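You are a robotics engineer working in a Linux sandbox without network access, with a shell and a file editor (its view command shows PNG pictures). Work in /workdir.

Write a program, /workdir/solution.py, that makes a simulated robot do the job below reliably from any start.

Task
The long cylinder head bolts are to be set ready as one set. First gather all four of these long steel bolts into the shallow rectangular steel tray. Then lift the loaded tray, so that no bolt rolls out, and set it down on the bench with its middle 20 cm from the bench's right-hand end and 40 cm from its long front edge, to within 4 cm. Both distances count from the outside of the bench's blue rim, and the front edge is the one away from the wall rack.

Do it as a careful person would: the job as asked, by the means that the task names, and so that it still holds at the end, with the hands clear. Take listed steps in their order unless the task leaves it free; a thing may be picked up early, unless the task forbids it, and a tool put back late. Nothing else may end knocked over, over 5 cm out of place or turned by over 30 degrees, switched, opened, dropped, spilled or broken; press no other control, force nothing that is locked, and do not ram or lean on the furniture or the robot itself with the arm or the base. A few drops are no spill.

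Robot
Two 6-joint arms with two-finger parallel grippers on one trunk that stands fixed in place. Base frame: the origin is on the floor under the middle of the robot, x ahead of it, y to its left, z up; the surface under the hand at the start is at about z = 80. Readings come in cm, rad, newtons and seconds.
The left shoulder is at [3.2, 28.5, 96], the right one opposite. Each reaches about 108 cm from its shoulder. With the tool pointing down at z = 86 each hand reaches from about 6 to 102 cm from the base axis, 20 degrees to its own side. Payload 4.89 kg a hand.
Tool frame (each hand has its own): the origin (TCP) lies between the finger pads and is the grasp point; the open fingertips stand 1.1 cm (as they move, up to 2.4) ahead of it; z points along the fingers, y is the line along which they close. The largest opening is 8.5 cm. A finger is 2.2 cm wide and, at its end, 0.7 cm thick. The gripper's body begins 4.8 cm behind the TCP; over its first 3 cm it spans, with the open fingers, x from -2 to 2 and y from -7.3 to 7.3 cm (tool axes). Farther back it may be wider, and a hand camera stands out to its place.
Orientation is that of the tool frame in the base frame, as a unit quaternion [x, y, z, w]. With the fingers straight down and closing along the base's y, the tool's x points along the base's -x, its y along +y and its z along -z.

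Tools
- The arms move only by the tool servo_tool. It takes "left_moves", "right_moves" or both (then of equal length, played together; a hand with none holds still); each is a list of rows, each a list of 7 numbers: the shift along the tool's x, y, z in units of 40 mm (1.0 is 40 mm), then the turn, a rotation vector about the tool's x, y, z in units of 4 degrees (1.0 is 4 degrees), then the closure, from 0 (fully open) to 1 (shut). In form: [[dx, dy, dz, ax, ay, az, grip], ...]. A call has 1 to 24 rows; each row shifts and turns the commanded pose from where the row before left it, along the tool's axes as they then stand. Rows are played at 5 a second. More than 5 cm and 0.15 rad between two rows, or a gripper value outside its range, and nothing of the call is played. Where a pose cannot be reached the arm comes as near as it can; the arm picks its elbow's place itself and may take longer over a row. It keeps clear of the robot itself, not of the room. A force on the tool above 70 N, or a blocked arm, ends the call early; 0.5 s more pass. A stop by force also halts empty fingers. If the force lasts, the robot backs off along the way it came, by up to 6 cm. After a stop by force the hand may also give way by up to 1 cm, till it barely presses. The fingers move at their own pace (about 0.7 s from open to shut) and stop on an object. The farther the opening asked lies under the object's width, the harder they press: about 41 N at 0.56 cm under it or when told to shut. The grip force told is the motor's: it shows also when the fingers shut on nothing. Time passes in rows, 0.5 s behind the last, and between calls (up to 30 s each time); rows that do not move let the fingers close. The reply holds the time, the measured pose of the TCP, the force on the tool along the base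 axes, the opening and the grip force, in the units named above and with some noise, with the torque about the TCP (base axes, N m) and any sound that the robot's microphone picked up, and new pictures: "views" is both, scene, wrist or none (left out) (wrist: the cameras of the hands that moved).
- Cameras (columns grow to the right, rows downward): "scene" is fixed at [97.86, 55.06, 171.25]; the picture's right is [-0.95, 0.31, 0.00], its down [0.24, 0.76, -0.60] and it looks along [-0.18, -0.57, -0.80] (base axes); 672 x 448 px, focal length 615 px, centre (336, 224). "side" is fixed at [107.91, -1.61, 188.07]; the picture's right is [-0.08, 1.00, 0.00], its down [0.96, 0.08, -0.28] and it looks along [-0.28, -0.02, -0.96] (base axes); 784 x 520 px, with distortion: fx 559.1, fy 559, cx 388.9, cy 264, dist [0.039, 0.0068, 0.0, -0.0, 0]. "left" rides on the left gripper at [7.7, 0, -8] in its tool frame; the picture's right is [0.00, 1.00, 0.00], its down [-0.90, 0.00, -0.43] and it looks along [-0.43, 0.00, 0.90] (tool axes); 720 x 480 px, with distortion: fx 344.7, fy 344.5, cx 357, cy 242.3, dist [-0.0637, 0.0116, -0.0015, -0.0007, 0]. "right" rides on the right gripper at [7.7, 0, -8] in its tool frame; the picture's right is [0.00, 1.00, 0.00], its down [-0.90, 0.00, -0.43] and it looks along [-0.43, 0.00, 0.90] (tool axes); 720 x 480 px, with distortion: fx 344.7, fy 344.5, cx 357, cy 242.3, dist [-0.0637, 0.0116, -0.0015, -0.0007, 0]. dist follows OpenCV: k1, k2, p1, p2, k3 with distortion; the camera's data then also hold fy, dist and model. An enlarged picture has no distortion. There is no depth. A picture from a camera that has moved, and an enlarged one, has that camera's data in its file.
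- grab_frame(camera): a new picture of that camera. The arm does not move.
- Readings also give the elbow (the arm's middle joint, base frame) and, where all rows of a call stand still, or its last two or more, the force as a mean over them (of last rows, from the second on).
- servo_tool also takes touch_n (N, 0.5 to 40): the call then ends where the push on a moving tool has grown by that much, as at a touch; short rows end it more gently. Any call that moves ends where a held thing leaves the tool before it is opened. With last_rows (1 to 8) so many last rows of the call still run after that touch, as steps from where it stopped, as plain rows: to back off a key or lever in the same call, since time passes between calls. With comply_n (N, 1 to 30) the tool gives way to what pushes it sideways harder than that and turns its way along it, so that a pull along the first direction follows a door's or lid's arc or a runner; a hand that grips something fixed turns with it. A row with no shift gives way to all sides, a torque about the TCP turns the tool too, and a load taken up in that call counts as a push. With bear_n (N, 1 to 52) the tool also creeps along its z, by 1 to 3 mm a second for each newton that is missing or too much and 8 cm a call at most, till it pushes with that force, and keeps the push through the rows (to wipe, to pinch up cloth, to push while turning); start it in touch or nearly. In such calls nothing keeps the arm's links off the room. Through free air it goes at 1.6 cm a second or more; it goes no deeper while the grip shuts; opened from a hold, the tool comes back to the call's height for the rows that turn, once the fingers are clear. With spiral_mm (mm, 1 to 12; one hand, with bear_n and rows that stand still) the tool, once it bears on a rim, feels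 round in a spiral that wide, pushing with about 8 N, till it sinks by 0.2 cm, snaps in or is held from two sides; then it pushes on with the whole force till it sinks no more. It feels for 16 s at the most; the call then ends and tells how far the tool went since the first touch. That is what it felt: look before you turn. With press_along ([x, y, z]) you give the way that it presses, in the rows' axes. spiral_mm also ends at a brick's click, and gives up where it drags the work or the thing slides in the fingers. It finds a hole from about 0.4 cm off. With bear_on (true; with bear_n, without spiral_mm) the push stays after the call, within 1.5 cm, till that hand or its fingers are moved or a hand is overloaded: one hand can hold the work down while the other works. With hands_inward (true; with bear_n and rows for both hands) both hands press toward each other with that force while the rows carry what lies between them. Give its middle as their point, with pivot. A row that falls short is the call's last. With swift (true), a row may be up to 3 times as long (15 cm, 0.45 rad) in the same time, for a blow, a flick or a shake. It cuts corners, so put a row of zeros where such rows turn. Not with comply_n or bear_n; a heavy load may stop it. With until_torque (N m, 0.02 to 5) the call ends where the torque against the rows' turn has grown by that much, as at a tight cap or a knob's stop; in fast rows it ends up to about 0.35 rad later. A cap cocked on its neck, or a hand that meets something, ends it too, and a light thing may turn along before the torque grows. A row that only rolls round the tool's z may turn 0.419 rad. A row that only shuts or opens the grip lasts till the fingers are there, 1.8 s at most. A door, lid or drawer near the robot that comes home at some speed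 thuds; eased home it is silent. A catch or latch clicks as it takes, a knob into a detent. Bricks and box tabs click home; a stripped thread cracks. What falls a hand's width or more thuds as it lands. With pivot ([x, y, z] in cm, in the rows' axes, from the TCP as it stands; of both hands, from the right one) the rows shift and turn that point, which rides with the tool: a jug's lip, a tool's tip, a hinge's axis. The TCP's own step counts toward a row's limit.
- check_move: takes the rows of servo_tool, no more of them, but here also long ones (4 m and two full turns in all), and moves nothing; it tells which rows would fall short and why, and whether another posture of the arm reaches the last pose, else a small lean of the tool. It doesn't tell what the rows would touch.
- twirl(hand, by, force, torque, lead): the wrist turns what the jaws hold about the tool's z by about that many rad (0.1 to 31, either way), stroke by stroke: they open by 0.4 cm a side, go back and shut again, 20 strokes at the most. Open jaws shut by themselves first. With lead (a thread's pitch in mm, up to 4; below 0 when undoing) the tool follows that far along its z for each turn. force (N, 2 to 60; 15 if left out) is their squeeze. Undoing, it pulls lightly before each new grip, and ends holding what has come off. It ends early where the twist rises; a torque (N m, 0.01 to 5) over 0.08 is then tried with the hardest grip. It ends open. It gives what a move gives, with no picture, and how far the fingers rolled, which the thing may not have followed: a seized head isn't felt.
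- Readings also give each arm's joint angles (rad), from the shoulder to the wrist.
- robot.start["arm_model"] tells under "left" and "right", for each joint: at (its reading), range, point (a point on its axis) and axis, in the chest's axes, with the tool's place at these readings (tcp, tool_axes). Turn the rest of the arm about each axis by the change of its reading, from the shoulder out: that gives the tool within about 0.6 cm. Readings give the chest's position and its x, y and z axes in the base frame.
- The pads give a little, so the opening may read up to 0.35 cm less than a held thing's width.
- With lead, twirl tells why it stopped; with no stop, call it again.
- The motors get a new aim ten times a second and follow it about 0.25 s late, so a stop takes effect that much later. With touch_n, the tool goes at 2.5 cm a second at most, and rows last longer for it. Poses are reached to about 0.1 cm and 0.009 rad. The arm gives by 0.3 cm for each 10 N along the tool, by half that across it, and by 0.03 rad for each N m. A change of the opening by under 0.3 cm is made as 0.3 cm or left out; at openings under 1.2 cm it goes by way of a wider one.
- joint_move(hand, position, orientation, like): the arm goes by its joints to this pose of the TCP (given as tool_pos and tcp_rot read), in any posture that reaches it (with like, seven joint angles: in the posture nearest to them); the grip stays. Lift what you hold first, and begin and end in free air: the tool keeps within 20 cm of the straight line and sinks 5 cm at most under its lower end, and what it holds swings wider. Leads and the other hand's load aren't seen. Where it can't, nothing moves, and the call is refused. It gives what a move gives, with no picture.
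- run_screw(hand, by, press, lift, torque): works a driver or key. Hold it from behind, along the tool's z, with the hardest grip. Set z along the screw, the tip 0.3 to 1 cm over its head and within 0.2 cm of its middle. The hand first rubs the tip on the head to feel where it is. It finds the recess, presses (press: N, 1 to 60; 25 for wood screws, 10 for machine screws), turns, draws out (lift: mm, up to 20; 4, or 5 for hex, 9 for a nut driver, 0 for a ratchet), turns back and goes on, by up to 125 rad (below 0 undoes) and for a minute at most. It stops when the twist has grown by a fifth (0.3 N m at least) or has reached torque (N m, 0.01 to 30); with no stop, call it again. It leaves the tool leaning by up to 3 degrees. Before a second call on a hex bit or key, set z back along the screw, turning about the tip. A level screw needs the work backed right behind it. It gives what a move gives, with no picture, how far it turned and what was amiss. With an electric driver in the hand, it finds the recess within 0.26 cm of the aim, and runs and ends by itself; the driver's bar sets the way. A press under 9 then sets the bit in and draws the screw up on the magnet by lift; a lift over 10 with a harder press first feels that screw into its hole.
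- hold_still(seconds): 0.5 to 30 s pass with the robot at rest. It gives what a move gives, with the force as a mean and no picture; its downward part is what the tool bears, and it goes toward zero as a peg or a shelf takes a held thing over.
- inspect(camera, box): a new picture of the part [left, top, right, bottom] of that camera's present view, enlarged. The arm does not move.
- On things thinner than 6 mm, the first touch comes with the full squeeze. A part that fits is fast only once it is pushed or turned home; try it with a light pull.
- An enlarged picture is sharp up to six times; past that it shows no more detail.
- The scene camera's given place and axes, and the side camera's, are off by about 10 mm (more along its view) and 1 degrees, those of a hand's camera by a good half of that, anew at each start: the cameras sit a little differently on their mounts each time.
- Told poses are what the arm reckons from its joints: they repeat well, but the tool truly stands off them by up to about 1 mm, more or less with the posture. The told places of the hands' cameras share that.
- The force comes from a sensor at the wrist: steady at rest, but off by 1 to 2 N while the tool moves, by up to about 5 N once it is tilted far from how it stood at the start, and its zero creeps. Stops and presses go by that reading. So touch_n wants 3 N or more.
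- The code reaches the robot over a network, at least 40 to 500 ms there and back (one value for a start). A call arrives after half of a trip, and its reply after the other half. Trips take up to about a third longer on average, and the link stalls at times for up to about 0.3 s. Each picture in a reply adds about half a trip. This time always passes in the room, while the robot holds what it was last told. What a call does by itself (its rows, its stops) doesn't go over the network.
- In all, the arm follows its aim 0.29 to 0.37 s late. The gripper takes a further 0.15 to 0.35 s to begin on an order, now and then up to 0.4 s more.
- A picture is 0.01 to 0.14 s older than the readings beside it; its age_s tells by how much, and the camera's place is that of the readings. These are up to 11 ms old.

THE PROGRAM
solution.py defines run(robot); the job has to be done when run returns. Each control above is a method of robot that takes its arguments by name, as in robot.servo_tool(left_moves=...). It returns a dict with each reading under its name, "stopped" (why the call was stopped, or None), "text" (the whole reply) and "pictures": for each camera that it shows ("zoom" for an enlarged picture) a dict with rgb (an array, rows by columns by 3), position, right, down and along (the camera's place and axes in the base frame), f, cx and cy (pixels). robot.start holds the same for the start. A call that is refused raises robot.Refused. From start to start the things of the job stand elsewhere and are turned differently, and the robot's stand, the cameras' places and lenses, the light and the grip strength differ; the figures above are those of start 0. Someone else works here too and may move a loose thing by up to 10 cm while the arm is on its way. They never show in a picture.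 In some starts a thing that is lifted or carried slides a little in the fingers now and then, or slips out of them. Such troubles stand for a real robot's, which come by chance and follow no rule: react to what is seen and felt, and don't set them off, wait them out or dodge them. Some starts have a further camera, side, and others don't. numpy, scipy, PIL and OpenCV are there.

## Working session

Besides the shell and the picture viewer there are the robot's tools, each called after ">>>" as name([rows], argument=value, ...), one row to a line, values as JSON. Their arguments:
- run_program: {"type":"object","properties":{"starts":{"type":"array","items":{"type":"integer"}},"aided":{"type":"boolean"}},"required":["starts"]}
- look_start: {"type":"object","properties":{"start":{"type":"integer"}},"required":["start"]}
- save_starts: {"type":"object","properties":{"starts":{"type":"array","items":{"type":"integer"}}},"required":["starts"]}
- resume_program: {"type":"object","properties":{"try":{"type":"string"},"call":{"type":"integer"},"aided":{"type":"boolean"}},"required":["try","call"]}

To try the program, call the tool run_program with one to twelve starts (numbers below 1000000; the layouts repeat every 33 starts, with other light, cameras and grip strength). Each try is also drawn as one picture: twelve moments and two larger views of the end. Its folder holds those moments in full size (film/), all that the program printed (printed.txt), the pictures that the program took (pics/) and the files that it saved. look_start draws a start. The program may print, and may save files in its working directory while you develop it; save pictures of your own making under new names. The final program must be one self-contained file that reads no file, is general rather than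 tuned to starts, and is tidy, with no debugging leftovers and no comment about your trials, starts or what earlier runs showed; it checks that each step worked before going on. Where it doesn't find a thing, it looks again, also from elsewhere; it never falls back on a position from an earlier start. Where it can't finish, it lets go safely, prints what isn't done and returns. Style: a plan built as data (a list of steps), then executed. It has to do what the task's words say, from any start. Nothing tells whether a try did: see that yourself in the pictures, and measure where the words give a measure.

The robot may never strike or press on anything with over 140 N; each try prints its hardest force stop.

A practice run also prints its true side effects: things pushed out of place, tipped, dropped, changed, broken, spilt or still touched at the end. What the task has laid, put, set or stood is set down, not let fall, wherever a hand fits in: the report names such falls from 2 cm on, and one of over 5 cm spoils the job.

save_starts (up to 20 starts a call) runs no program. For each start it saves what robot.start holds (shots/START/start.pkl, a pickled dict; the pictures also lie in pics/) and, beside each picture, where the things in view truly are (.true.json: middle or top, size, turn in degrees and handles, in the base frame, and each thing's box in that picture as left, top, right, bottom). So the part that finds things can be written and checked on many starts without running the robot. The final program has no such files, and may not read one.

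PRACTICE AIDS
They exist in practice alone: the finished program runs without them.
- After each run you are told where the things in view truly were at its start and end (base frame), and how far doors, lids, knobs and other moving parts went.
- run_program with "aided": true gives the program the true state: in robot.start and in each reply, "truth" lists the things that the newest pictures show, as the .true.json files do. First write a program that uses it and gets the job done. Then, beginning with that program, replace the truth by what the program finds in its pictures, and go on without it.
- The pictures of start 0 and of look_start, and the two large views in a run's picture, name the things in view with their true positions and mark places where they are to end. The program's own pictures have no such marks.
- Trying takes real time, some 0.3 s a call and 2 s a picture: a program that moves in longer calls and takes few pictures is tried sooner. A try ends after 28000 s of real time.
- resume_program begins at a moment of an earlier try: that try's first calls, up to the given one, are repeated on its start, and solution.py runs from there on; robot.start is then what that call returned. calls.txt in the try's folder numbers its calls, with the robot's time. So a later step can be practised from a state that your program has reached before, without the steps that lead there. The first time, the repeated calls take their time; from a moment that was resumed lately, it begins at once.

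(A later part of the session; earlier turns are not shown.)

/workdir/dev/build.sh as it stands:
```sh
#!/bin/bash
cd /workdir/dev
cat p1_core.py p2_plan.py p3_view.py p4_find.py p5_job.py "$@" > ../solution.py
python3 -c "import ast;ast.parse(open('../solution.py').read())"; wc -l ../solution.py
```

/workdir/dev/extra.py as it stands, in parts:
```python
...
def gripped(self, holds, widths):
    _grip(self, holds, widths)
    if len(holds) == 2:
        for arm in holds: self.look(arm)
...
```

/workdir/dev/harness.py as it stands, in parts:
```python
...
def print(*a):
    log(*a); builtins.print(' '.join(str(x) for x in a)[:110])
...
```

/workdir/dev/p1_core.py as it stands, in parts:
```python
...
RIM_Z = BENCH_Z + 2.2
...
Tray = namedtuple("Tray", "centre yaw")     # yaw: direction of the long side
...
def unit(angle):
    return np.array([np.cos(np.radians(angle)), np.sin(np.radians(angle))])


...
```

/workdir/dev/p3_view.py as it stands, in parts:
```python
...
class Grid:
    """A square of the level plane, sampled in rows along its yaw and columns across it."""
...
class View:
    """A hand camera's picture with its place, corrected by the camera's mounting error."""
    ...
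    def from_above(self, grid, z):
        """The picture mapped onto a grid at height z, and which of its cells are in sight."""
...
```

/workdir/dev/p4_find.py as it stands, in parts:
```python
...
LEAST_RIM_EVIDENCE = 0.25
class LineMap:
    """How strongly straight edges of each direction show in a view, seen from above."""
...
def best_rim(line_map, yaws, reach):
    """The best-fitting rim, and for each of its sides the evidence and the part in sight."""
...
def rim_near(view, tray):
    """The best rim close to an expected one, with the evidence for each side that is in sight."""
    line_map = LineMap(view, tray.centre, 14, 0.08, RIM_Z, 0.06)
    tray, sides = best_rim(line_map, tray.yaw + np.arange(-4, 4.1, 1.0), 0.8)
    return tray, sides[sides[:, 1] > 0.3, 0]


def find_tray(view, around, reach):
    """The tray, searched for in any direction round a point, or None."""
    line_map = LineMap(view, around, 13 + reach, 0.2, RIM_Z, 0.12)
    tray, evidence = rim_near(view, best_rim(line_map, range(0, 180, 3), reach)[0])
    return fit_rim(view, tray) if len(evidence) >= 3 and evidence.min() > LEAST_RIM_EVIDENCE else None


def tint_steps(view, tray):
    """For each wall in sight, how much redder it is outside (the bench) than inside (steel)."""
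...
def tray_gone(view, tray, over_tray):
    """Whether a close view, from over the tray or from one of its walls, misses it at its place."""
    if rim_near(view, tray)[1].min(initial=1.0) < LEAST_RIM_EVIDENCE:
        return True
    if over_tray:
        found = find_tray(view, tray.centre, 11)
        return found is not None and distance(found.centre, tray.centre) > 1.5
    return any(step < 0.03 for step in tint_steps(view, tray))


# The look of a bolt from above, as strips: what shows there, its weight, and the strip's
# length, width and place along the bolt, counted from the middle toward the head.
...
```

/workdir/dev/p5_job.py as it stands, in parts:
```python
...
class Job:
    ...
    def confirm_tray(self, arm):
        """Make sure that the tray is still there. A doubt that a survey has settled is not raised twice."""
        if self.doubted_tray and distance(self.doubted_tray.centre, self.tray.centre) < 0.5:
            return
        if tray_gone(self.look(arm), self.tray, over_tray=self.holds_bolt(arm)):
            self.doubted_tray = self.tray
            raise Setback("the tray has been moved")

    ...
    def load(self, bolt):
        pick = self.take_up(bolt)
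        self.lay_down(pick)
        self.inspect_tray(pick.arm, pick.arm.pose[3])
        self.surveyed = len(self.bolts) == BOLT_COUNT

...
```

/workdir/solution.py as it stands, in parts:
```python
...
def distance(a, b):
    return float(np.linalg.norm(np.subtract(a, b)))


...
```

>>> run_program(starts=[79,80,74,73,68,69,75,85])

```text
start 79: the program ran to its end; ended at 193 s after 93 calls; force stops 0; side effects: none; picture: runs/017_start79/film.png
truly, at the start (base frame, cm): cylinder head bolt middle [78.5, 9.0, 80.7], turned -90.0 degrees; cam cap tray top [96.6, 3.1, 80.3], turned 84.0 degrees; cylinder head bolt middle [78.5, -1.0, 80.7], turned -90.0 degrees; cylinder head bolt middle [78.5, -11.0, 80.7], turned -90.0 degrees; cylinder head bolt middle [78.5, -21.0, 80.7], turned -90.0 degrees; cam cap tray middle [96.6, 3.1, 81.1], turned 84.0 degrees; far end of the workbench top [90.0, -6.0, 80.0], turned -90.0 degrees
truly, at the end (base frame, cm): cylinder head bolt middle [98.3, -22.9, 81.1], turned -6.0 degrees; cam cap tray top [93.8, -22.1, 80.3], turned 84.0 degrees; cylinder head bolt middle [95.7, -22.5, 81.1], turned -7.0 degrees; cylinder head bolt middle [93.2, -21.6, 81.1], turned 174.0 degrees; cylinder head bolt middle [90.5, -21.2, 81.1], turned 174.0 degrees; cam cap tray middle [93.8, -22.1, 81.1], turned 84.0 degrees; far end of the workbench top [90.0, -6.0, 80.0], turned -90.0 degrees; socket middle [115.0, -31.0, 81.4], turned -90.0 degrees
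Done: the tray stands 0.0 cm from its place, and 4 of the 4 bolts show in it.

start 80: the program ran to its end; ended at 235 s after 96 calls; force stops 0; side effects: none; picture: runs/017_start80/film.png
truly, at the start (base frame, cm): cylinder head bolt middle [78.5, 14.0, 80.7], turned -90.0 degrees; cam cap tray top [97.7, 10.1, 80.3], turned -101.0 degrees; cylinder head bolt middle [78.5, 4.0, 80.7], turned -90.0 degrees; cylinder head bolt middle [78.5, -6.0, 80.7], turned -90.0 degrees; cylinder head bolt middle [78.5, -16.0, 80.7], turned -90.0 degrees; cam cap tray middle [97.7, 10.1, 81.1], turned -101.0 degrees; far end of the workbench top [90.0, -1.0, 80.0], turned -90.0 degrees
truly, at the end (base frame, cm): cylinder head bolt middle [98.6, -18.1, 81.2], turned -10.0 degrees; cam cap tray top [93.7, -17.0, 80.3], turned -100.0 degrees; cylinder head bolt middle [96.2, -17.5, 81.1], turned -10.0 degrees; cylinder head bolt middle [93.6, -17.2, 81.1], turned -11.0 degrees; cylinder head bolt middle [91.2, -16.0, 81.1], turned 170.0 degrees; cam cap tray middle [93.7, -17.0, 81.1], turned -100.0 degrees; far end of the workbench top [90.0, -1.0, 80.0], turned -90.0 degrees; socket middle [115.0, -26.0, 81.4], turned -90.0 degrees
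Done: the tray stands 0.2 cm from its place, and 4 of the 4 bolts show in it.

start 74: the program ran to its end; ended at 212 s after 94 calls; force stops 0; side effects: none; picture: runs/017_start74/film.png
truly, at the start (base frame, cm): cylinder head bolt middle [78.5, 9.0, 80.7], turned -90.0 degrees; cam cap tray top [97.3, 2.7, 80.3], turned -86.0 degrees; cylinder head bolt middle [78.5, -1.0, 80.7], turned -90.0 degrees; cylinder head bolt middle [78.5, -11.0, 80.7], turned -90.0 degrees; cylinder head bolt middle [78.5, -21.0, 80.7], turned -90.0 degrees; cam cap tray middle [97.3, 2.7, 81.1], turned -86.0 degrees; far end of the workbench top [90.0, -6.0, 80.0], turned -90.0 degrees
truly, at the end (base frame, cm): cylinder head bolt middle [99.1, -21.8, 81.2], turned 6.0 degrees; cam cap tray top [94.0, -22.0, 80.3], turned -86.0 degrees; cylinder head bolt middle [97.1, -21.9, 81.2], turned 5.0 degrees; cylinder head bolt middle [94.3, -21.7, 81.2], turned -176.0 degrees; cylinder head bolt middle [91.6, -21.8, 81.1], turned -176.0 degrees; cam cap tray middle [94.0, -22.0, 81.1], turned -86.0 degrees; far end of the workbench top [90.0, -6.0, 80.0], turned -90.0 degrees; socket middle [115.0, -31.0, 81.4], turned -90.0 degrees
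Done: the tray stands 0.1 cm from its place, and 4 of the 4 bolts show in it.

start 73: the program ran to its end; ended at 197 s after 94 calls; force stops 0; side effects: none; picture: runs/017_start73/film.png
truly, at the start (base frame, cm): cylinder head bolt middle [73.5, 14.0, 80.7], turned -90.0 degrees; cam cap tray top [92.5, 10.9, 80.3], turned -9.0 degrees; cylinder head bolt middle [73.5, 4.0, 80.7], turned -90.0 degrees; cylinder head bolt middle [73.5, -6.0, 80.7], turned -90.0 degrees; cylinder head bolt middle [73.5, -16.0, 80.7], turned -90.0 degrees; cam cap tray middle [92.5, 10.9, 81.1], turned -9.0 degrees; far end of the workbench top [85.0, -1.0, 80.0], turned -90.0 degrees
truly, at the end (base frame, cm): cylinder head bolt middle [87.8, -20.8, 81.1], turned -99.0 degrees; cam cap tray top [88.7, -16.7, 80.3], turned -8.0 degrees; cylinder head bolt middle [88.3, -17.8, 81.1], turned -98.0 degrees; cylinder head bolt middle [88.7, -15.1, 81.1], turned -98.0 degrees; cylinder head bolt middle [89.0, -12.5, 81.1], turned -98.0 degrees; cam cap tray middle [88.7, -16.7, 81.1], turned -8.0 degrees; far end of the workbench top [85.0, -1.0, 80.0], turned -90.0 degrees; socket middle [110.0, -26.0, 81.4], turned -90.0 degrees
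Done: the tray stands 0.1 cm from its place, and 4 of the 4 bolts show in it.

start 68: the program ran to its end; ended at 347 s after 140 calls; force stops 0; side effects: none; picture: runs/017_start68/film.png
truly, at the start (base frame, cm): cylinder head bolt middle [73.5, 19.0, 80.7], turned -90.0 degrees; cam cap tray top [92.0, 14.6, 80.3], turned 79.0 degrees; cylinder head bolt middle [73.5, 9.0, 80.7], turned -90.0 degrees; cylinder head bolt middle [73.5, -1.0, 80.7], turned -90.0 degrees; cylinder head bolt middle [73.5, -11.0, 80.7], turned -90.0 degrees; cam cap tray middle [92.0, 14.6, 81.1], turned 79.0 degrees; far end of the workbench top [85.0, 4.0, 80.0], turned -90.0 degrees
truly, at the end (base frame, cm): cylinder head bolt middle [92.8, -12.8, 81.2], turned -14.0 degrees; cam cap tray top [88.8, -11.7, 80.3], turned 79.0 degrees; cylinder head bolt middle [89.8, -12.2, 81.1], turned -11.0 degrees; cylinder head bolt middle [87.3, -11.8, 81.1], turned -11.0 degrees; cylinder head bolt middle [84.7, -11.1, 81.1], turned -11.0 degrees; cam cap tray middle [88.8, -11.7, 81.1], turned 79.0 degrees; far end of the workbench top [85.0, 4.0, 80.0], turned -90.0 degrees; socket middle [110.0, -21.0, 81.4], turned -90.0 degrees
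Setback in 'lay bolt 1 in the tray': stopped in row 6 (left hand): the held thing left the tool; the commanded
Setback in 'carry the tray to its place': stopped in row 7 (left hand): the held thing left the tool; the comm
Setback in 'carry the tray to its place': stopped in row 11 (left hand): the held thing left the tool; the com
Done: the tray stands 0.0 cm from its place, and 4 of the 4 bolts show in it.

start 69: the program ran to its end; ended at 217 s after 92 calls; force stops 0; side effects: none; picture: runs/017_start69/film.png
truly, at the start (base frame, cm): cylinder head bolt middle [73.5, 9.0, 80.7], turned -90.0 degrees; cam cap tray top [90.4, 5.1, 80.3], turned -86.0 degrees; cylinder head bolt middle [73.5, -1.0, 80.7], turned -90.0 degrees; cylinder head bolt middle [73.5, -11.0, 80.7], turned -90.0 degrees; cylinder head bolt middle [73.5, -21.0, 80.7], turned -90.0 degrees; cam cap tray middle [90.4, 5.1, 81.1], turned -86.0 degrees; far end of the workbench top [85.0, -6.0, 80.0], turned -90.0 degrees; used oil filter middle [103.2, 51.0, 110.0], turned -115.0 degrees
truly, at the end (base frame, cm): cylinder head bolt middle [93.2, -21.8, 81.1], turned -175.0 degrees; cam cap tray top [88.9, -22.3, 80.3], turned -85.0 degrees; cylinder head bolt middle [90.3, -22.0, 81.1], turned -176.0 degrees; cylinder head bolt middle [87.5, -22.3, 81.1], turned -176.0 degrees; cylinder head bolt middle [84.6, -22.3, 81.1], turned -176.0 degrees; cam cap tray middle [88.9, -22.3, 81.1], turned -85.0 degrees; far end of the workbench top [85.0, -6.0, 80.0], turned -90.0 degrees; socket middle [110.0, -31.0, 81.4], turned -90.0 degrees
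Done: the tray stands 0.3 cm from its place, and 4 of the 4 bolts show in it.

start 75: the program ran to its end; ended at 278 s after 108 calls; force stops 0; side effects: none; picture: runs/017_start75/film.png
truly, at the start (base frame, cm): cylinder head bolt middle [78.5, 9.0, 80.7], turned -90.0 degrees; cam cap tray top [97.8, 5.4, 80.3], turned -87.0 degrees; cylinder head bolt middle [78.5, -1.0, 80.7], turned -90.0 degrees; cylinder head bolt middle [78.5, -11.0, 80.7], turned -90.0 degrees; cylinder head bolt middle [78.5, -21.0, 80.7], turned -90.0 degrees; cam cap tray middle [97.8, 5.4, 81.1], turned -87.0 degrees; far end of the workbench top [90.0, -6.0, 80.0], turned -90.0 degrees
truly, at the end (base frame, cm): cylinder head bolt middle [99.7, -21.9, 81.1], turned 96.0 degrees; cam cap tray top [93.9, -22.2, 80.3], turned -87.0 degrees; cylinder head bolt middle [97.1, -22.0, 81.1], turned -178.0 degrees; cylinder head bolt middle [94.1, -22.0, 81.2], turned -176.0 degrees; cylinder head bolt middle [91.0, -22.0, 81.1], turned -177.0 degrees; cam cap tray middle [93.9, -22.2, 81.1], turned -87.0 degrees; far end of the workbench top [90.0, -6.0, 80.0], turned -90.0 degrees; socket middle [115.0, -31.0, 81.4], turned -90.0 degrees
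Setback in 'carry the tray to its place': the tray has been moved
Done: the tray stands 0.2 cm from its place, and 4 of the 4 bolts show in it.

start 85: the program ran to its end; ended at 199 s after 93 calls; force stops 0; side effects: none; picture: runs/017_start85/film.png
truly, at the start (base frame, cm): cylinder head bolt middle [78.5, 9.0, 80.7], turned -90.0 degrees; cam cap tray top [96.0, 4.0, 80.3], turned -90.0 degrees; cylinder head bolt middle [78.5, -1.0, 80.7], turned -90.0 degrees; cylinder head bolt middle [78.5, -11.0, 80.7], turned -90.0 degrees; cylinder head bolt middle [78.5, -21.0, 80.7], turned -90.0 degrees; cam cap tray middle [96.0, 4.0, 81.1], turned -90.0 degrees; far end of the workbench top [90.0, -6.0, 80.0], turned -90.0 degrees; cam pulley middle [92.9, 47.6, 134.8], turned to -0.0 degrees (shut 0.0, open 360.0)
truly, at the end (base frame, cm): cylinder head bolt middle [98.4, -21.7, 81.1], turned 179.0 degrees; cam cap tray top [93.9, -22.1, 80.3], turned -90.0 degrees; cylinder head bolt middle [96.1, -21.8, 81.1], turned -180.0 degrees; cylinder head bolt middle [93.7, -21.8, 81.1], turned -180.0 degrees; cylinder head bolt middle [91.2, -21.7, 81.1], turned -179.0 degrees; cam cap tray middle [93.9, -22.1, 81.1], turned -90.0 degrees; far end of the workbench top [90.0, -6.0, 80.0], turned -90.0 degrees; socket middle [115.0, -31.0, 81.4], turned -90.0 degrees
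truly, parts that move: cam pulley turns from 0 (shut) to 360 (open) degrees: -0 at the start, -0 to -0 on the way, -0 at the end
Done: the tray stands 0.1 cm from its place, and 4 of the 4 bolts show in it.
```

```bash
cd /workdir/runs; cut -c1-220 017_start75/log.txt | tail -32; echo; cut -c1-220 017_start68/log.txt | tail -62
```

```text
 110.9    -> tray [97.62  5.42] 93.0 (103.5,5.7,-85i) (100.9,5.6,-88i) (78.3,-20.8,-2) (78.4,-11.0,0) stowed 2 cpu 4.2
 110.9 load_bolt 0
 118.0   look 19 look_closely left [ 78.78 -11.02  88.    -0.07   9.93   0.01]
 124.8   move [('left', array([ 0.  , -0.01, -0.02]), 4.64)] 
 135.1   look 20 confirm_tray left [ 98.03   9.04  84.71 -87.    10.    20.  ]
 140.5   move [('left', array([-0.01, -0.01, -0.01]), 0.91)] 
 146.6   look 21 inspect_tray left [ 88.75   4.24 101.32 -87.05  -3.47  22.7 ]
 146.6    -> tray [97.61  5.43] 93.0 (103.5,5.7,-85i) (97.9,5.6,-90i) (101.0,5.6,-88i) (78.3,-20.8,-2) stowed 3 cpu 4.1
 146.6 load_bolt 0
 153.6   look 22 look_closely left [ 78.75 -20.86  88.    -2.45  24.99   0.01]
 160.2   move [('left', array([ 0.  ,  0.01, -0.  ]), 4.64)] 
 170.2   look 23 confirm_tray left [ 94.63   8.88  84.57 -87.    25.     5.  ]
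 175.8   move [('left', array([-0.01,  0.02,  0.02]), 0.91)] 
 182.2   look 24 inspect_tray left [ 88.75   4.27 101.32 -86.92  -3.48  22.69]
 182.2    -> tray [97.61  5.37] 93.0 (94.8,5.6,-88i) (97.9,5.6,-90i) (100.9,5.5,-88i) (103.5,5.8,-85i) stowed 4 cpu 4.5
 182.2 carry_tray 0
 194.3   look 25 confirm_tray right [98.1  -4.38 86.42  2.97 25.02 -0.05]
 198.1   move [('left', array([-0.  ,  0.01,  0.  ]), 2.17), ('right', array([0.01, 0.  , 0.01]), 2.24)] 
 200.5   look 26 confirm_tray right [98.12 -4.37 81.44  2.97 25.02 -0.05]
 200.5    -> tray [97.61  5.37] 93.0 (94.8,5.6,-88i) (97.9,5.6,-90i) (100.9,5.5,-88i) (103.5,5.8,-85i) stowed 4 cpu 0.7
 200.5 Setback in 'carry the tray to its place': the tray has been moved
 205.1 survey 0
 217.8   look 27 survey left [ 74.66   4.23 111.58  -0.01  -1.07  -7.58]
 228.7   look 28 survey left [ 82.82   5.04 107.51 -89.9   -6.2   18.44]
 235.0   look 29 inspect_tray left [ 89.1    5.65 101.49 -60.11   9.55  18.6 ]
 235.0    -> tray [97.66  5.41] 93.0 (97.9,5.5,-90i) (94.9,5.5,-88i) (101.0,5.6,-88i) (103.7,4.6,-80i) stowed 4 cpu 14.2
 235.0 carry_tray 1
 250.7   move [('left', array([ 0.02, -0.01, -0.01]), 2.17), ('right', array([-0.  , -0.01, -0.01]), 2.2)] 
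 262.5   move [('left', array([0., 0., 0.]), 0.29), ('right', array([0., 0., 0.]), 0.29)] 
 277.2   look 30 inspect_tray right [ 90.83 -23.93 102.83  -0.04   5.54   4.37]
 277.2    -> tray [ 93.88 -22.29] 93.0 (94.1,-23.2,-90i) (91.0,-21.8,-88i) (99.7,-21.9,-85i) (97.0,-21.9,-88i) stowed 4 cpu 3.3
 277.2 Done: the tray stands 0.2 cm from its place, and 4 of the 4 bolts show in it.

  60.5 load_bolt 1
  68.7   look 15 look_closely left [72.41 19.74 88.   -0.03 -0.03 -0.  ]
  75.2   move [('left', array([ 0.02, -0.  ,  0.01]), 4.61)] 
  85.2   look 16 confirm_tray left [ 95.13   9.36  84.29  78.75   0.   -10.  ]
  90.4   move [('left', array([ 0.02, -0.02,  0.02]), 0.96)] 
  96.3   look 17 inspect_tray left [ 90.99  20.09 102.46  78.62 -14.54  -5.  ]
  96.3    -> tray [91.99 14.65] 79.0 (96.0,13.6,82i) (73.4,-10.9,0) (73.4,-0.9,0) (73.9,9.1,0) stowed 1 cpu 3.9
  96.3 load_bolt 0
 103.3   look 18 look_closely left [74.28  9.13 88.    0.    0.03  0.  ]
 109.9   move [('left', array([ 0.01, -0.  ,  0.  ]), 4.61)] 
 119.6   look 19 confirm_tray left [92.29 10.93 84.16 79.    0.   -5.  ]
 125.2   move [('left', array([ 0.01, -0.  , -0.  ]), 0.91)] 
 130.9   look 20 inspect_tray left [ 89.2   20.67 102.12  79.01 -15.21  -9.98]
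 130.9    -> tray [92.   14.63] 79.0 (93.0,14.1,80i) (95.9,13.6,80i) (73.4,-10.9,0) (73.4,-0.9,0) stowed 2 cpu 4.2
 130.9 load_bolt 0
 137.3   look 21 look_closely left [73.79 -0.87 88.01  0.07  0.03 -0.07]
 143.8   move [('left', array([ 0.  , -0.01, -0.02]), 4.61)] 
 153.4   look 22 confirm_tray left [89.74 11.4  84.02 79.    0.    0.  ]
 158.7   move [('left', array([0.01, 0.  , 0.02]), 0.91)] 
 164.5   look 23 inspect_tray left [ 89.22  20.61 102.14  79.05 -15.15  -9.9 ]
 164.5    -> tray [91.96 14.66] 79.0 (93.0,14.1,80i) (90.4,14.7,80i) (96.0,13.6,80i) (73.4,-10.9,0) stowed 3 cpu 3.7
 164.5 load_bolt 0
 171.2   look 24 look_closely left [ 73.76 -10.86  88.01  -0.03  -0.07  -0.  ]
 177.7   move [('left', array([-0.01,  0.01, -0.01]), 4.64)] 
 187.2   look 25 confirm_tray left [87.15 11.93 84.02 79.    0.    0.  ]
 192.7   move [('left', array([0.03, 0.02, 0.03]), 0.91)] 
 198.4   look 26 inspect_tray left [ 91.02  20.06 102.44  79.07 -14.57  -4.97]
 198.4    -> tray [92.03 14.68] 79.0 (90.5,14.6,80i) (92.9,14.1,80i) (87.8,15.2,80i) (95.9,13.6,80i) stowed 4 cpu 4.2
 198.4 carry_tray 0
 212.9   look 27 confirm_tray left [ 93.89  24.24  86.28 -11.    15.    -0.02]
 216.5   move [('left', array([-0.  ,  0.  , -0.02]), 2.24), ('right', array([-0.  , -0.01, -0.02]), 2.24)] 
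 218.9   look 28 confirm_tray left [ 93.89  24.25  81.27 -11.    15.    -0.02]
 221.5   move [('left', array([ 0.02, -0.03, -0.09]), 0.0), ('right', array([-0.02, -0.14, -0.08]), 0.61)] stopped in row 7 (left hand): the held thing left the tool; the commanded pose is now the 
 221.5    -> tray [92.03 14.68] 79.0 (90.5,14.6,80i) (92.9,14.1,80i) (87.8,15.2,80i) (95.9,13.6,80i) stowed 4 cpu 0.6
 221.5 Setback in 'carry the tray to its place': stopped in row 7 (left hand): the held thing left the tool; the commanded pose is now the measured one
 224.2   move [('right', array([0., 0., 0.]), 0.29)] 
 229.1 survey 0
 240.0   look 29 survey left [ 74.64   4.2  111.57   0.06  -1.08  -7.65]
 249.3   look 30 survey left [ 82.83   5.02 107.49 -90.01  -6.29  18.42]
 256.6   look 31 inspect_tray left [ 86.8   12.87 102.43 -60.03   0.82  13.5 ]
 256.6    -> tray [91.96 14.72] 79.0 (90.5,14.6,80i) (93.1,14.1,80i) (87.9,15.2,78i) (96.3,14.6,80i) stowed 4 cpu 13.8
 256.6 carry_tray 1
 270.1   look 32 confirm_tray left [ 93.84  24.29  86.33 -11.06  15.03   0.03]
 273.8   move [('left', array([ 0.01,  0.01, -0.  ]), 2.21), ('right', array([-0.01, -0.01, -0.01]), 2.21)] 
 276.1   look 33 confirm_tray left [ 93.83  24.3   81.28 -10.92  15.     0.04]
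 282.0   move [('left', array([0.6 , 5.02, 0.04]), 0.0), ('right', array([ 0.56,  4.98, -0.04]), 0.56)] stopped in row 11 (left hand): the held thing left the tool; the commanded pose is now the
 282.0    -> tray [91.96 14.72] 79.0 (90.5,14.6,80i) (93.1,14.1,80i) (87.9,15.2,78i) (96.3,14.6,80i) stowed 4 cpu 0.6
 282.0 Setback in 'carry the tray to its place': stopped in row 11 (left hand): the held thing left the tool; the commanded pose is now the measured one
 284.7   move [('right', array([0., 0., 0.]), 0.32)] 
 288.6 survey 0
 299.3   look 34 survey left [ 74.65   4.22 111.58  -0.01  -1.11  -7.62]
 311.8   look 35 inspect_tray right [ 84.65  -5.57 102.55  60.02   1.9  -12.13]
 311.8    -> tray [89.84 -6.81] 78.8 (88.4,-6.9,80i) (91.0,-7.3,78i) (85.8,-6.2,80i) (94.0,-7.8,80i) stowed 4 cpu 10.0
 311.8 carry_tray 2
 321.7   look 36 confirm_tray right [ 87.91 -16.36  86.02 -11.25   0.03   0.04]
 325.3   move [('left', array([ 0.01,  0.03, -0.01]), 2.16), ('right', array([0.  , 0.01, 0.01]), 2.24)] 
 327.7   look 37 confirm_tray right [ 87.94 -16.36  81.03 -11.22  -0.     0.03]
 335.4   move [('left', array([0.06, 0.22, 0.22]), 0.29), ('right', array([ 0.03, -0.08,  1.13]), 0.29)] stopped in row 6 (right hand): the force on the tool changed by as much as was asked; the 
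 336.7   move [('right', array([0.01, 0.01, 1.12]), 0.29)] stopped in row 2 (right hand): the force on the tool changed by as much as was asked; the 
 346.7   look 38 inspect_tray right [ 86.29 -14.58 102.79  -0.05   4.8    6.82]
 346.7    -> tray [ 88.96 -11.82] 79.0 (87.5,-12.1,80i) (90.1,-12.3,78i) (85.0,-11.4,80i) (93.1,-12.9,80i) stowed 4 cpu 3.4
 346.7 Done: the tray stands 0.0 cm from its place, and 4 of the 4 bolts show in it.
```

View /workdir/runs/017_start75/film.png

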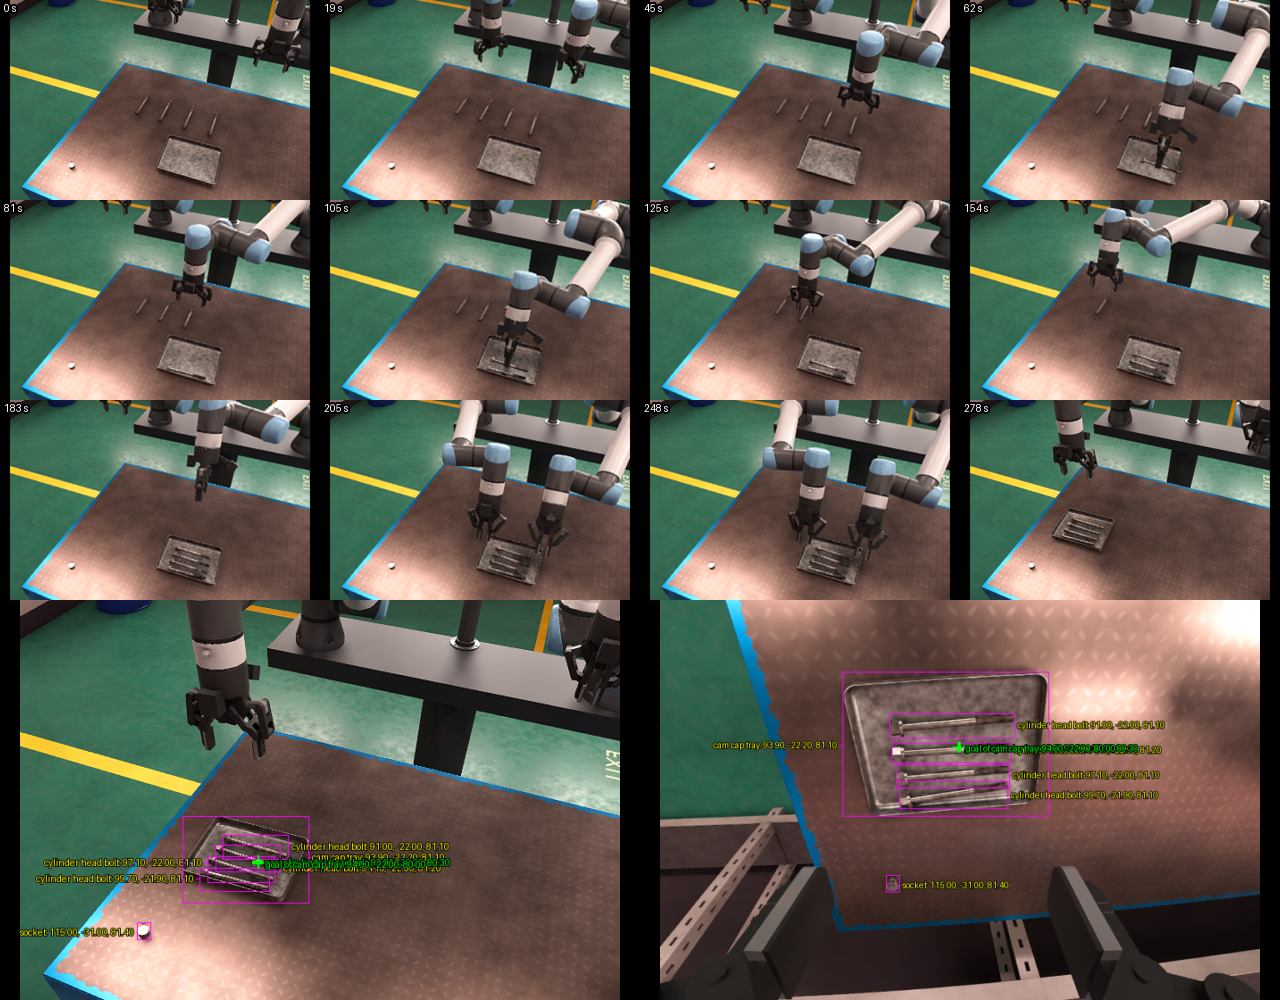

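```bash
cd /workdir/dev; cat > t28.py <<'E'
import sys,glob,pickle,numpy as np,cv2
src=''.join(open(f).read() for f in ['p1_core.py','p2_plan.py','p3_view.py','p4_find.py'])
exec(src)
np.set_printoptions(precision=2,suppress=True)
for f in sorted(glob.glob('../runs/017_*/v*confirm_tray.pkl')):
    d=pickle.load(open(f,'rb'))
    if d['holding']: continue
    v=View(d['pic'],d['mount'],d['pose'],d['width'],False); t=Tray(*d['tray'])
    print(f[8:],d['arm'],round(d['pose'][4]),round(d['width'],1),'rim',rim_near(v,t)[1],'tint',np.array(list(tint_steps(v,t))))
d=pickle.load(open('../runs/017_start75/v026_confirm_tray.pkl','rb'))
v=View(d['pic'],d['mount'],d['pose'],d['width'],False); t=Tray(*d['tray'])
g=Grid(t.centre,14,0.06,t.yaw); rgb,ok=v.from_above(g,RIM_Z); rgb[~ok]*=0.3
a=np.zeros((480,720+467,3),np.uint8); a[:,:720]=d['pic']['rgb']; a[:rgb.shape[0],720:720+rgb.shape[1]]=rgb.astype(np.uint8)[:480,:467]
cv2.imwrite('m1.png',a[...,::-1])
E
python3 t28.py
```

```text
017_start68/v027_confirm_tray.pkl left 15 2.2 rim [0.86 0.55 0.88] tint [0.12 0.07 0.2 ]
017_start68/v032_confirm_tray.pkl left 15 2.2 rim [0.79 0.82 0.73] tint [0.13 0.07 0.2 ]
017_start68/v036_confirm_tray.pkl right 0 2.2 rim [0.89 0.75 0.84] tint [0.16 0.1 ]
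017_start69/v025_confirm_tray.pkl right 10 2.2 rim [0.74 0.83 0.88] tint [0.19 0.1  0.18]
017_start73/v025_confirm_tray.pkl right -20 2.2 rim [0.85 0.84 0.86] tint [0.26 0.17 0.07]
017_start74/v025_confirm_tray.pkl right 20 2.2 rim [0.79 0.88 0.74] tint [0.16 0.07 0.2 ]
017_start75/v025_confirm_tray.pkl right 25 2.2 rim [0.77 0.85 0.79] tint [0.16 0.08 0.2 ]
017_start79/v025_confirm_tray.pkl right 25 2.2 rim [0.89 0.82] tint [0.17 0.18]
017_start80/v026_confirm_tray.pkl right -30 2.1 rim [0.9  0.86] tint [0.18 0.26]
017_start85/v025_confirm_tray.pkl right 20 2.1 rim [0.59 0.85 0.68] tint [0.18 0.19]
```

View /workdir/dev/m1.png

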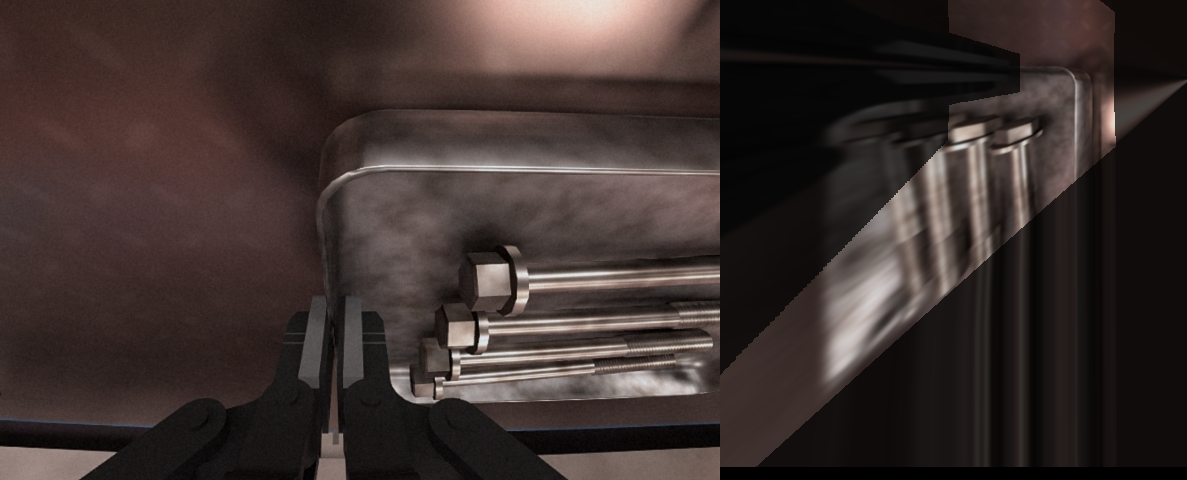

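```bash
cd /workdir/dev; cat > t28.py <<'E'
import sys,glob,pickle,numpy as np,cv2
src=''.join(open(f).read() for f in ['p1_core.py','p2_plan.py','p3_view.py','p4_find.py'])
exec(src)
np.set_printoptions(precision=2,suppress=True)
for f in sorted(glob.glob('../runs/017_*/v*confirm_tray.pkl')+glob.glob('../runs/016_*/v*gripped.pkl')):
    d=pickle.load(open(f,'rb'))
    if d['width']>0.62: continue
    v=View(d['pic'],d['mount'],d['pose'],d['width'],False); t=Tray(*d['tray'])
    lm=LineMap(v,t.centre,14,0.08,RIM_Z,0.06); tr,sides=best_rim(lm,t.yaw+np.arange(-4,4.1,1.),0.8)
    print(f[8:],d['arm'],round(d['pose'][4]),'rim',sides[:,0],'seen',sides[:,1],'tint',np.array(list(tint_steps(v,t))), 'ALARM' if tray_gone(v,t,False) else '')
E
python3 t28.py
```

```text
016_start23/v026_gripped.pkl left 35 rim [ 0.8  -0.01 -0.    0.04] seen [0.35 0.33 0.   0.11] tint [-0.03  0.02] ALARM
016_start23/v027_gripped.pkl right 20 rim [ 0.   -0.   -0.    0.77] seen [0.   0.   0.   0.36] tint [0.14] 
016_start24/v029_gripped.pkl left -25 rim [ 0.    0.91  0.85 -0.  ] seen [0.   0.72 0.38 0.  ] tint [0.16 0.25] 
016_start24/v030_gripped.pkl right 5 rim [ 0.84  0.34 -0.    0.78] seen [0.44 0.12 0.   0.28] tint [0.16 0.09] 
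016_start25/v026_gripped.pkl left 5 rim [ 0.84  0.    0.79 -0.  ] seen [0.43 0.   0.3  0.  ] tint [0.13 0.09] 
016_start25/v027_gripped.pkl right 0 rim [ 0.86  0.   -0.    0.7 ] seen [0.43 0.   0.   0.3 ] tint [0.13 0.09] 
016_start26/v026_gripped.pkl left 20 rim [ 0.86  0.22  0.74 -0.  ] seen [0.44 0.02 0.23 0.  ] tint [0.08] 
016_start26/v027_gripped.pkl right 10 rim [ 0.79  0.7  -0.    0.78] seen [0.41 0.18 0.   0.28] tint [0.08] 
016_start27/v026_gripped.pkl left -25 rim [ 0.    0.9   0.85 -0.  ] seen [0.   0.7  0.38 0.  ] tint [0.16 0.25] 
016_start27/v027_gripped.pkl right 5 rim [ 0.88  0.13 -0.    0.77] seen [0.5  0.02 0.   0.31] tint [0.13 0.08] 
016_start28/v026_gripped.pkl left 5 rim [ 0.85  0.    0.78 -0.  ] seen [0.4  0.   0.29 0.  ] tint [0.11 0.07] 
016_start28/v027_gripped.pkl right 0 rim [ 0.87  0.   -0.    0.77] seen [0.37 0.   0.   0.28] tint [0.15] 
016_start29/v026_gripped.pkl left 20 rim [ 0.8   0.67  0.74 -0.  ] seen [0.35 0.27 0.3  0.  ] tint [0.11 0.08 0.16] 
016_start29/v027_gripped.pkl right 10 rim [ 0.82  0.64 -0.    0.67] seen [0.38 0.15 0.   0.15] tint [0.09] 
016_start30/v026_gripped.pkl left 20 rim [ 0.78  0.51  0.73 -0.  ] seen [0.28 0.34 0.28 0.  ] tint [0.09 0.14] 
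016_start30/v027_gripped.pkl right 10 rim [ 0.81  0.   -0.    0.7 ] seen [0.45 0.   0.   0.15] tint [0.09] 
016_start31/v026_gripped.pkl left 20 rim [ 0.79  0.48  0.64 -0.  ] seen [0.3  0.18 0.21 0.  ] tint [0.1] 
016_start31/v027_gripped.pkl right 10 rim [ 0.81  0.16 -0.    0.8 ] seen [0.39 0.09 0.   0.26] tint [0.16 0.08] 
016_start32/v026_gripped.pkl left 15 rim [ 0.71  0.14  0.77 -0.  ] seen [0.39 0.08 0.29 0.  ] tint [0.14 0.09] 
016_start32/v027_gripped.pkl right 10 rim [ 0.82  0.24 -0.    0.79] seen [0.42 0.05 0.   0.27] tint [0.16 0.09] 
016_start41/v028_gripped.pkl left -40 rim [ 0.    0.88  0.84 -0.  ] seen [0.  0.7 0.4 0. ] tint [0.17 0.19] 
016_start41/v029_gripped.pkl right 20 rim [ 0.75  0.49 -0.    0.68] seen [0.27 0.18 0.   0.23] tint [0.07] 
016_start46/v026_gripped.pkl left 35 rim [ 0.83 -0.    0.    0.08] seen [0.38 0.17 0.   0.09] tint [-0.01] ALARM
016_start46/v027_gripped.pkl right 20 rim [ 0.8   0.62 -0.    0.74] seen [0.31 0.34 0.   0.33] tint [0.15 0.09 0.13] 
017_start68/v028_confirm_tray.pkl left 15 rim [ 0.8   0.    0.72 -0.  ] seen [0.34 0.   0.27 0.  ] tint [0.07] 
017_start68/v033_confirm_tray.pkl left 15 rim [ 0.79  0.    0.74 -0.  ] seen [0.33 0.   0.27 0.  ] tint [0.07] 
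017_start68/v037_confirm_tray.pkl right 0 rim [ 0.86  0.   -0.    0.8 ] seen [0.52 0.   0.   0.3 ] tint [0.14 0.07] 
017_start69/v026_confirm_tray.pkl right 10 rim [ 0.8   0.28 -0.    0.79] seen [0.42 0.05 0.   0.27] tint [0.11] 
017_start73/v026_confirm_tray.pkl right -20 rim [ 0.82  0.   -0.    0.87] seen [0.4  0.   0.   0.88] tint [0.19] 
017_start74/v026_confirm_tray.pkl right 20 rim [ 0.72  0.4  -0.    0.52] seen [0.38 0.2  0.   0.22] tint [0.07] 
017_start75/v026_confirm_tray.pkl right 25 rim [ 0.79  0.15 -0.01  0.69] seen [0.3  0.35 0.01 0.2 ] tint [0.09 0.09] ALARM
017_start79/v026_confirm_tray.pkl right 25 rim [ 0.    0.64 -0.    0.81] seen [0.   0.25 0.   0.44] tint [0.17 0.1 ] 
017_start80/v027_confirm_tray.pkl right -30 rim [ 0.    0.88 -0.    0.73] seen [0.   0.7  0.   0.37] tint [0.19 0.23] 
017_start85/v026_confirm_tray.pkl right 20 rim [ 0.76  0.61 -0.    0.72] seen [0.25 0.23 0.   0.35] tint [0.16] 
```

```bash
cd /workdir/dev; cat > t29.py <<'E'
import sys,glob,pickle,numpy as np,cv2
src=''.join(open(f).read() for f in ['p1_core.py','p2_plan.py','p3_view.py','p4_find.py'])
exec(src)
rng=np.random.default_rng(0)
res={'pre':[], 'grip':[]}
for f in sorted(glob.glob('../runs/017_*/v*confirm_tray.pkl')):
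    d=pickle.load(open(f,'rb'))
    if 0.62<d['width']<1.5: continue
    kind='pre' if d['width']>1.5 else 'grip'
    v=View(d['pic'],d['mount'],d['pose'],d['width'],False); t=Tray(*d['tray'])
    for k in range(24):
        sh=rng.uniform(2.5,10)*unit(rng.uniform(0,360)) if kind=='pre' else rng.uniform(2.5,6)*rng.choice([-1,1])*unit(d['pose'][3])
        t2=Tray(t.centre+sh,t.yaw)
        res[kind].append((rim_near(v,t2)[1].min(initial=1)<.25, any(s<.03 for s in tint_steps(v,t2))))
for k,r in res.items():
    r=np.array(r); print(k,len(r),'rim',r[:,0].mean(),'tint',r[:,1].mean(),'either',r.any(1).mean())
E
python3 t29.py
```

```text
pre 240 rim 0.7958333333333333 tint 0.9833333333333333 either 0.9875
grip 240 rim 0.08333333333333333 tint 0.8041666666666667 either 0.8041666666666667
```

```bash
cd /workdir/dev; python3 - <<'E'
s=open('p4_find.py').read()
old=s[s.index('    if rim_near(view, tray)[1].min(initial=1.0) < LEAST_RIM_EVIDENCE:'):s.index('# The look of a bolt from above')]
new='''    if not over_tray:
        return any(step < 0.03 for step in tint_steps(view, tray))
    if rim_near(view, tray)[1].min(initial=1.0) < LEAST_RIM_EVIDENCE:
        return True
    found = find_tray(view, tray.centre, 11)
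    return found is not None and distance(found.centre, tray.centre) > 1.5


'''
open('p4_find.py','w').write(s.replace(old,new))
E
python3 t28.py | grep ALARM; ./build.sh; cd ..; python3 -m pyflakes solution.py 2>&1 | head; awk '{ if (length($0)>118) print FILENAME": "FNR": "length($0) }' solution.py
grep -n -i -E "open\(|pickle|truth|trial|debug|TODO|print\(|start [0-9]|earlier|run [0-9]" solution.py
python3 - <<'E'
import ast,re
src=open('/workdir/solution.py').read(); t=ast.parse(src)
names=set()
for n in ast.walk(t):
    if isinstance(n,(ast.FunctionDef,ast.ClassDef)): names.add(n.name)
    if isinstance(n,ast.Name) and isinstance(n.ctx,ast.Store): names.add(n.id)
    if isinstance(n,ast.alias): names.add(n.asname or n.name)
    if isinstance(n,ast.Attribute) and isinstance(n.ctx,ast.Store): names.add(n.attr)
print('used once:',[n for n in sorted(names) if len(re.findall(r'\b'+n+r'\b',src))<2])
E
grep -n "#" solution.py | cut -c1-150
```

```text
016_start23/v026_gripped.pkl left 35 rim [ 0.8  -0.01 -0.    0.04] seen [0.35 0.33 0.   0.11] tint [-0.03  0.02] ALARM
016_start46/v026_gripped.pkl left 35 rim [ 0.83 -0.    0.    0.08] seen [0.38 0.17 0.   0.09] tint [-0.01] ALARM
1266 ../solution.py
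python3.13: No module named pyflakes
1217:            print(f"While letting go: {trouble}")
1253:            print(f"Setback in '{step.name}': {trouble}")
1263:        print("Not done: " + "; ".join(step.name for step in undone if not step.optional))
1265:        print(f"Done: the tray stands {distance(job.tray.centre, job.goal):.1f} cm from its place, "
used once: ['run']
16:# The job and its things
19:FREE_LENGTH = 76.0                      # farther from the bench's end, a low arm nears the engine
22:BOLT_Z = BENCH_Z + 0.9                  # the height at which a lying bolt is seen
23:TRAY_HALF = np.array([10.0, 7.5])       # half the length and width of the rim
24:WALL_INSET = 0.25                       # from the rim's outside to the middle of the wall
28:# The hands
31:PINCH = 1.85                            # the pinch point lies this far ahead of the TCP
32:TIP = 0.52                              # and the shut fingertips this far ahead of that
35:BOLT_LIFT = 3.3                         # a carried bolt's head just clears the rim
39:Tray = namedtuple("Tray", "centre yaw")     # yaw: direction of the long side
40:Bolt = namedtuple("Bolt", "centre yaw")     # yaw: direction from the tip to the head
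47:# ---------------------------------------------------------------- geometry
48:# A pose is [x, y, z, yaw, pitch, roll] of the pinch point. At zero angles the fingers
49:# point down and the camera trails behind them. Yaw is the heading, pitch leans the
50:# fingertips toward the heading and roll leans them about it.
130:# ---------------------------------------------------------------- arms
257:# ---------------------------------------------------------------- choosing poses
259:PITCHES = sorted(range(-45, 36, 5), key=abs)        # further forward, the camera would touch
264:GRIP_PLACES = (0.4, -0.6, 1.4, -1.6, 2.4, -2.6, 3.4, -3.6)      # from a bolt's middle toward its head
266:Pick = namedtuple("Pick", "arm pose opening ahead room")        # ahead: how far to the bolt's middle
484:# ---------------------------------------------------------------- cameras
643:# ---------------------------------------------------------------- finding things
775:# The look of a bolt from above, as strips: what shows there, its weight, and the strip's
776:# length, width and place along the bolt, counted from the middle toward the head.
777:BOLT_LOOK = [("lines", 1.0, 7.2, 1.2, 1.4), ("ridge", 0.5, 7.2, 0, 1.4),            # bright shank
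778:             ("lines", 0.5, 3.6, 1.2, -4.5), ("rod", 0.25, 3.6, 0, -4.5),           # thread
779:             ("lines", -0.6, 1.2, 1.2, 5.9), ("ridge", 0.3, 1.2, 0, 5.9),           # head
780:             ("lines", -0.3, 2.0, 1.2, 7.9), ("ridge", -0.25, 2.0, 0, 8.1),         # nothing beyond it
782:CLEAR_SCORE, FAINT_SCORE = 1.5, 1.15    # a faint likeness counts only where a bolt is expected
855:# ---------------------------------------------------------------- the job
857:# Poses of the left hand, mirrored for the right one, that show the bench from varied sides.
860:# Where to look, one after the other: the hand, the point on the bench, the distance, the heading.
864:WORK_RANGE = 112.0                      # what lies farther from the robot is not part of the job
866:BOLT_WIDTHS, WALL_WIDTHS = (0.65, 1.3), (0.12, 0.6)     # what the gripper reads on these
878:        self.stowed = 0                 # bolts left in the tray, whether they show or not
879:        self.misses = 0                 # setbacks since the last good grip; they vary the next one
884:    # ---- hands
943:    # ---- looking
988:        if leans_on_rim(self.tray, bolt):       # its raised end makes it look longer than it is
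1036:    # ---- checks
1062:    # ---- actions
```

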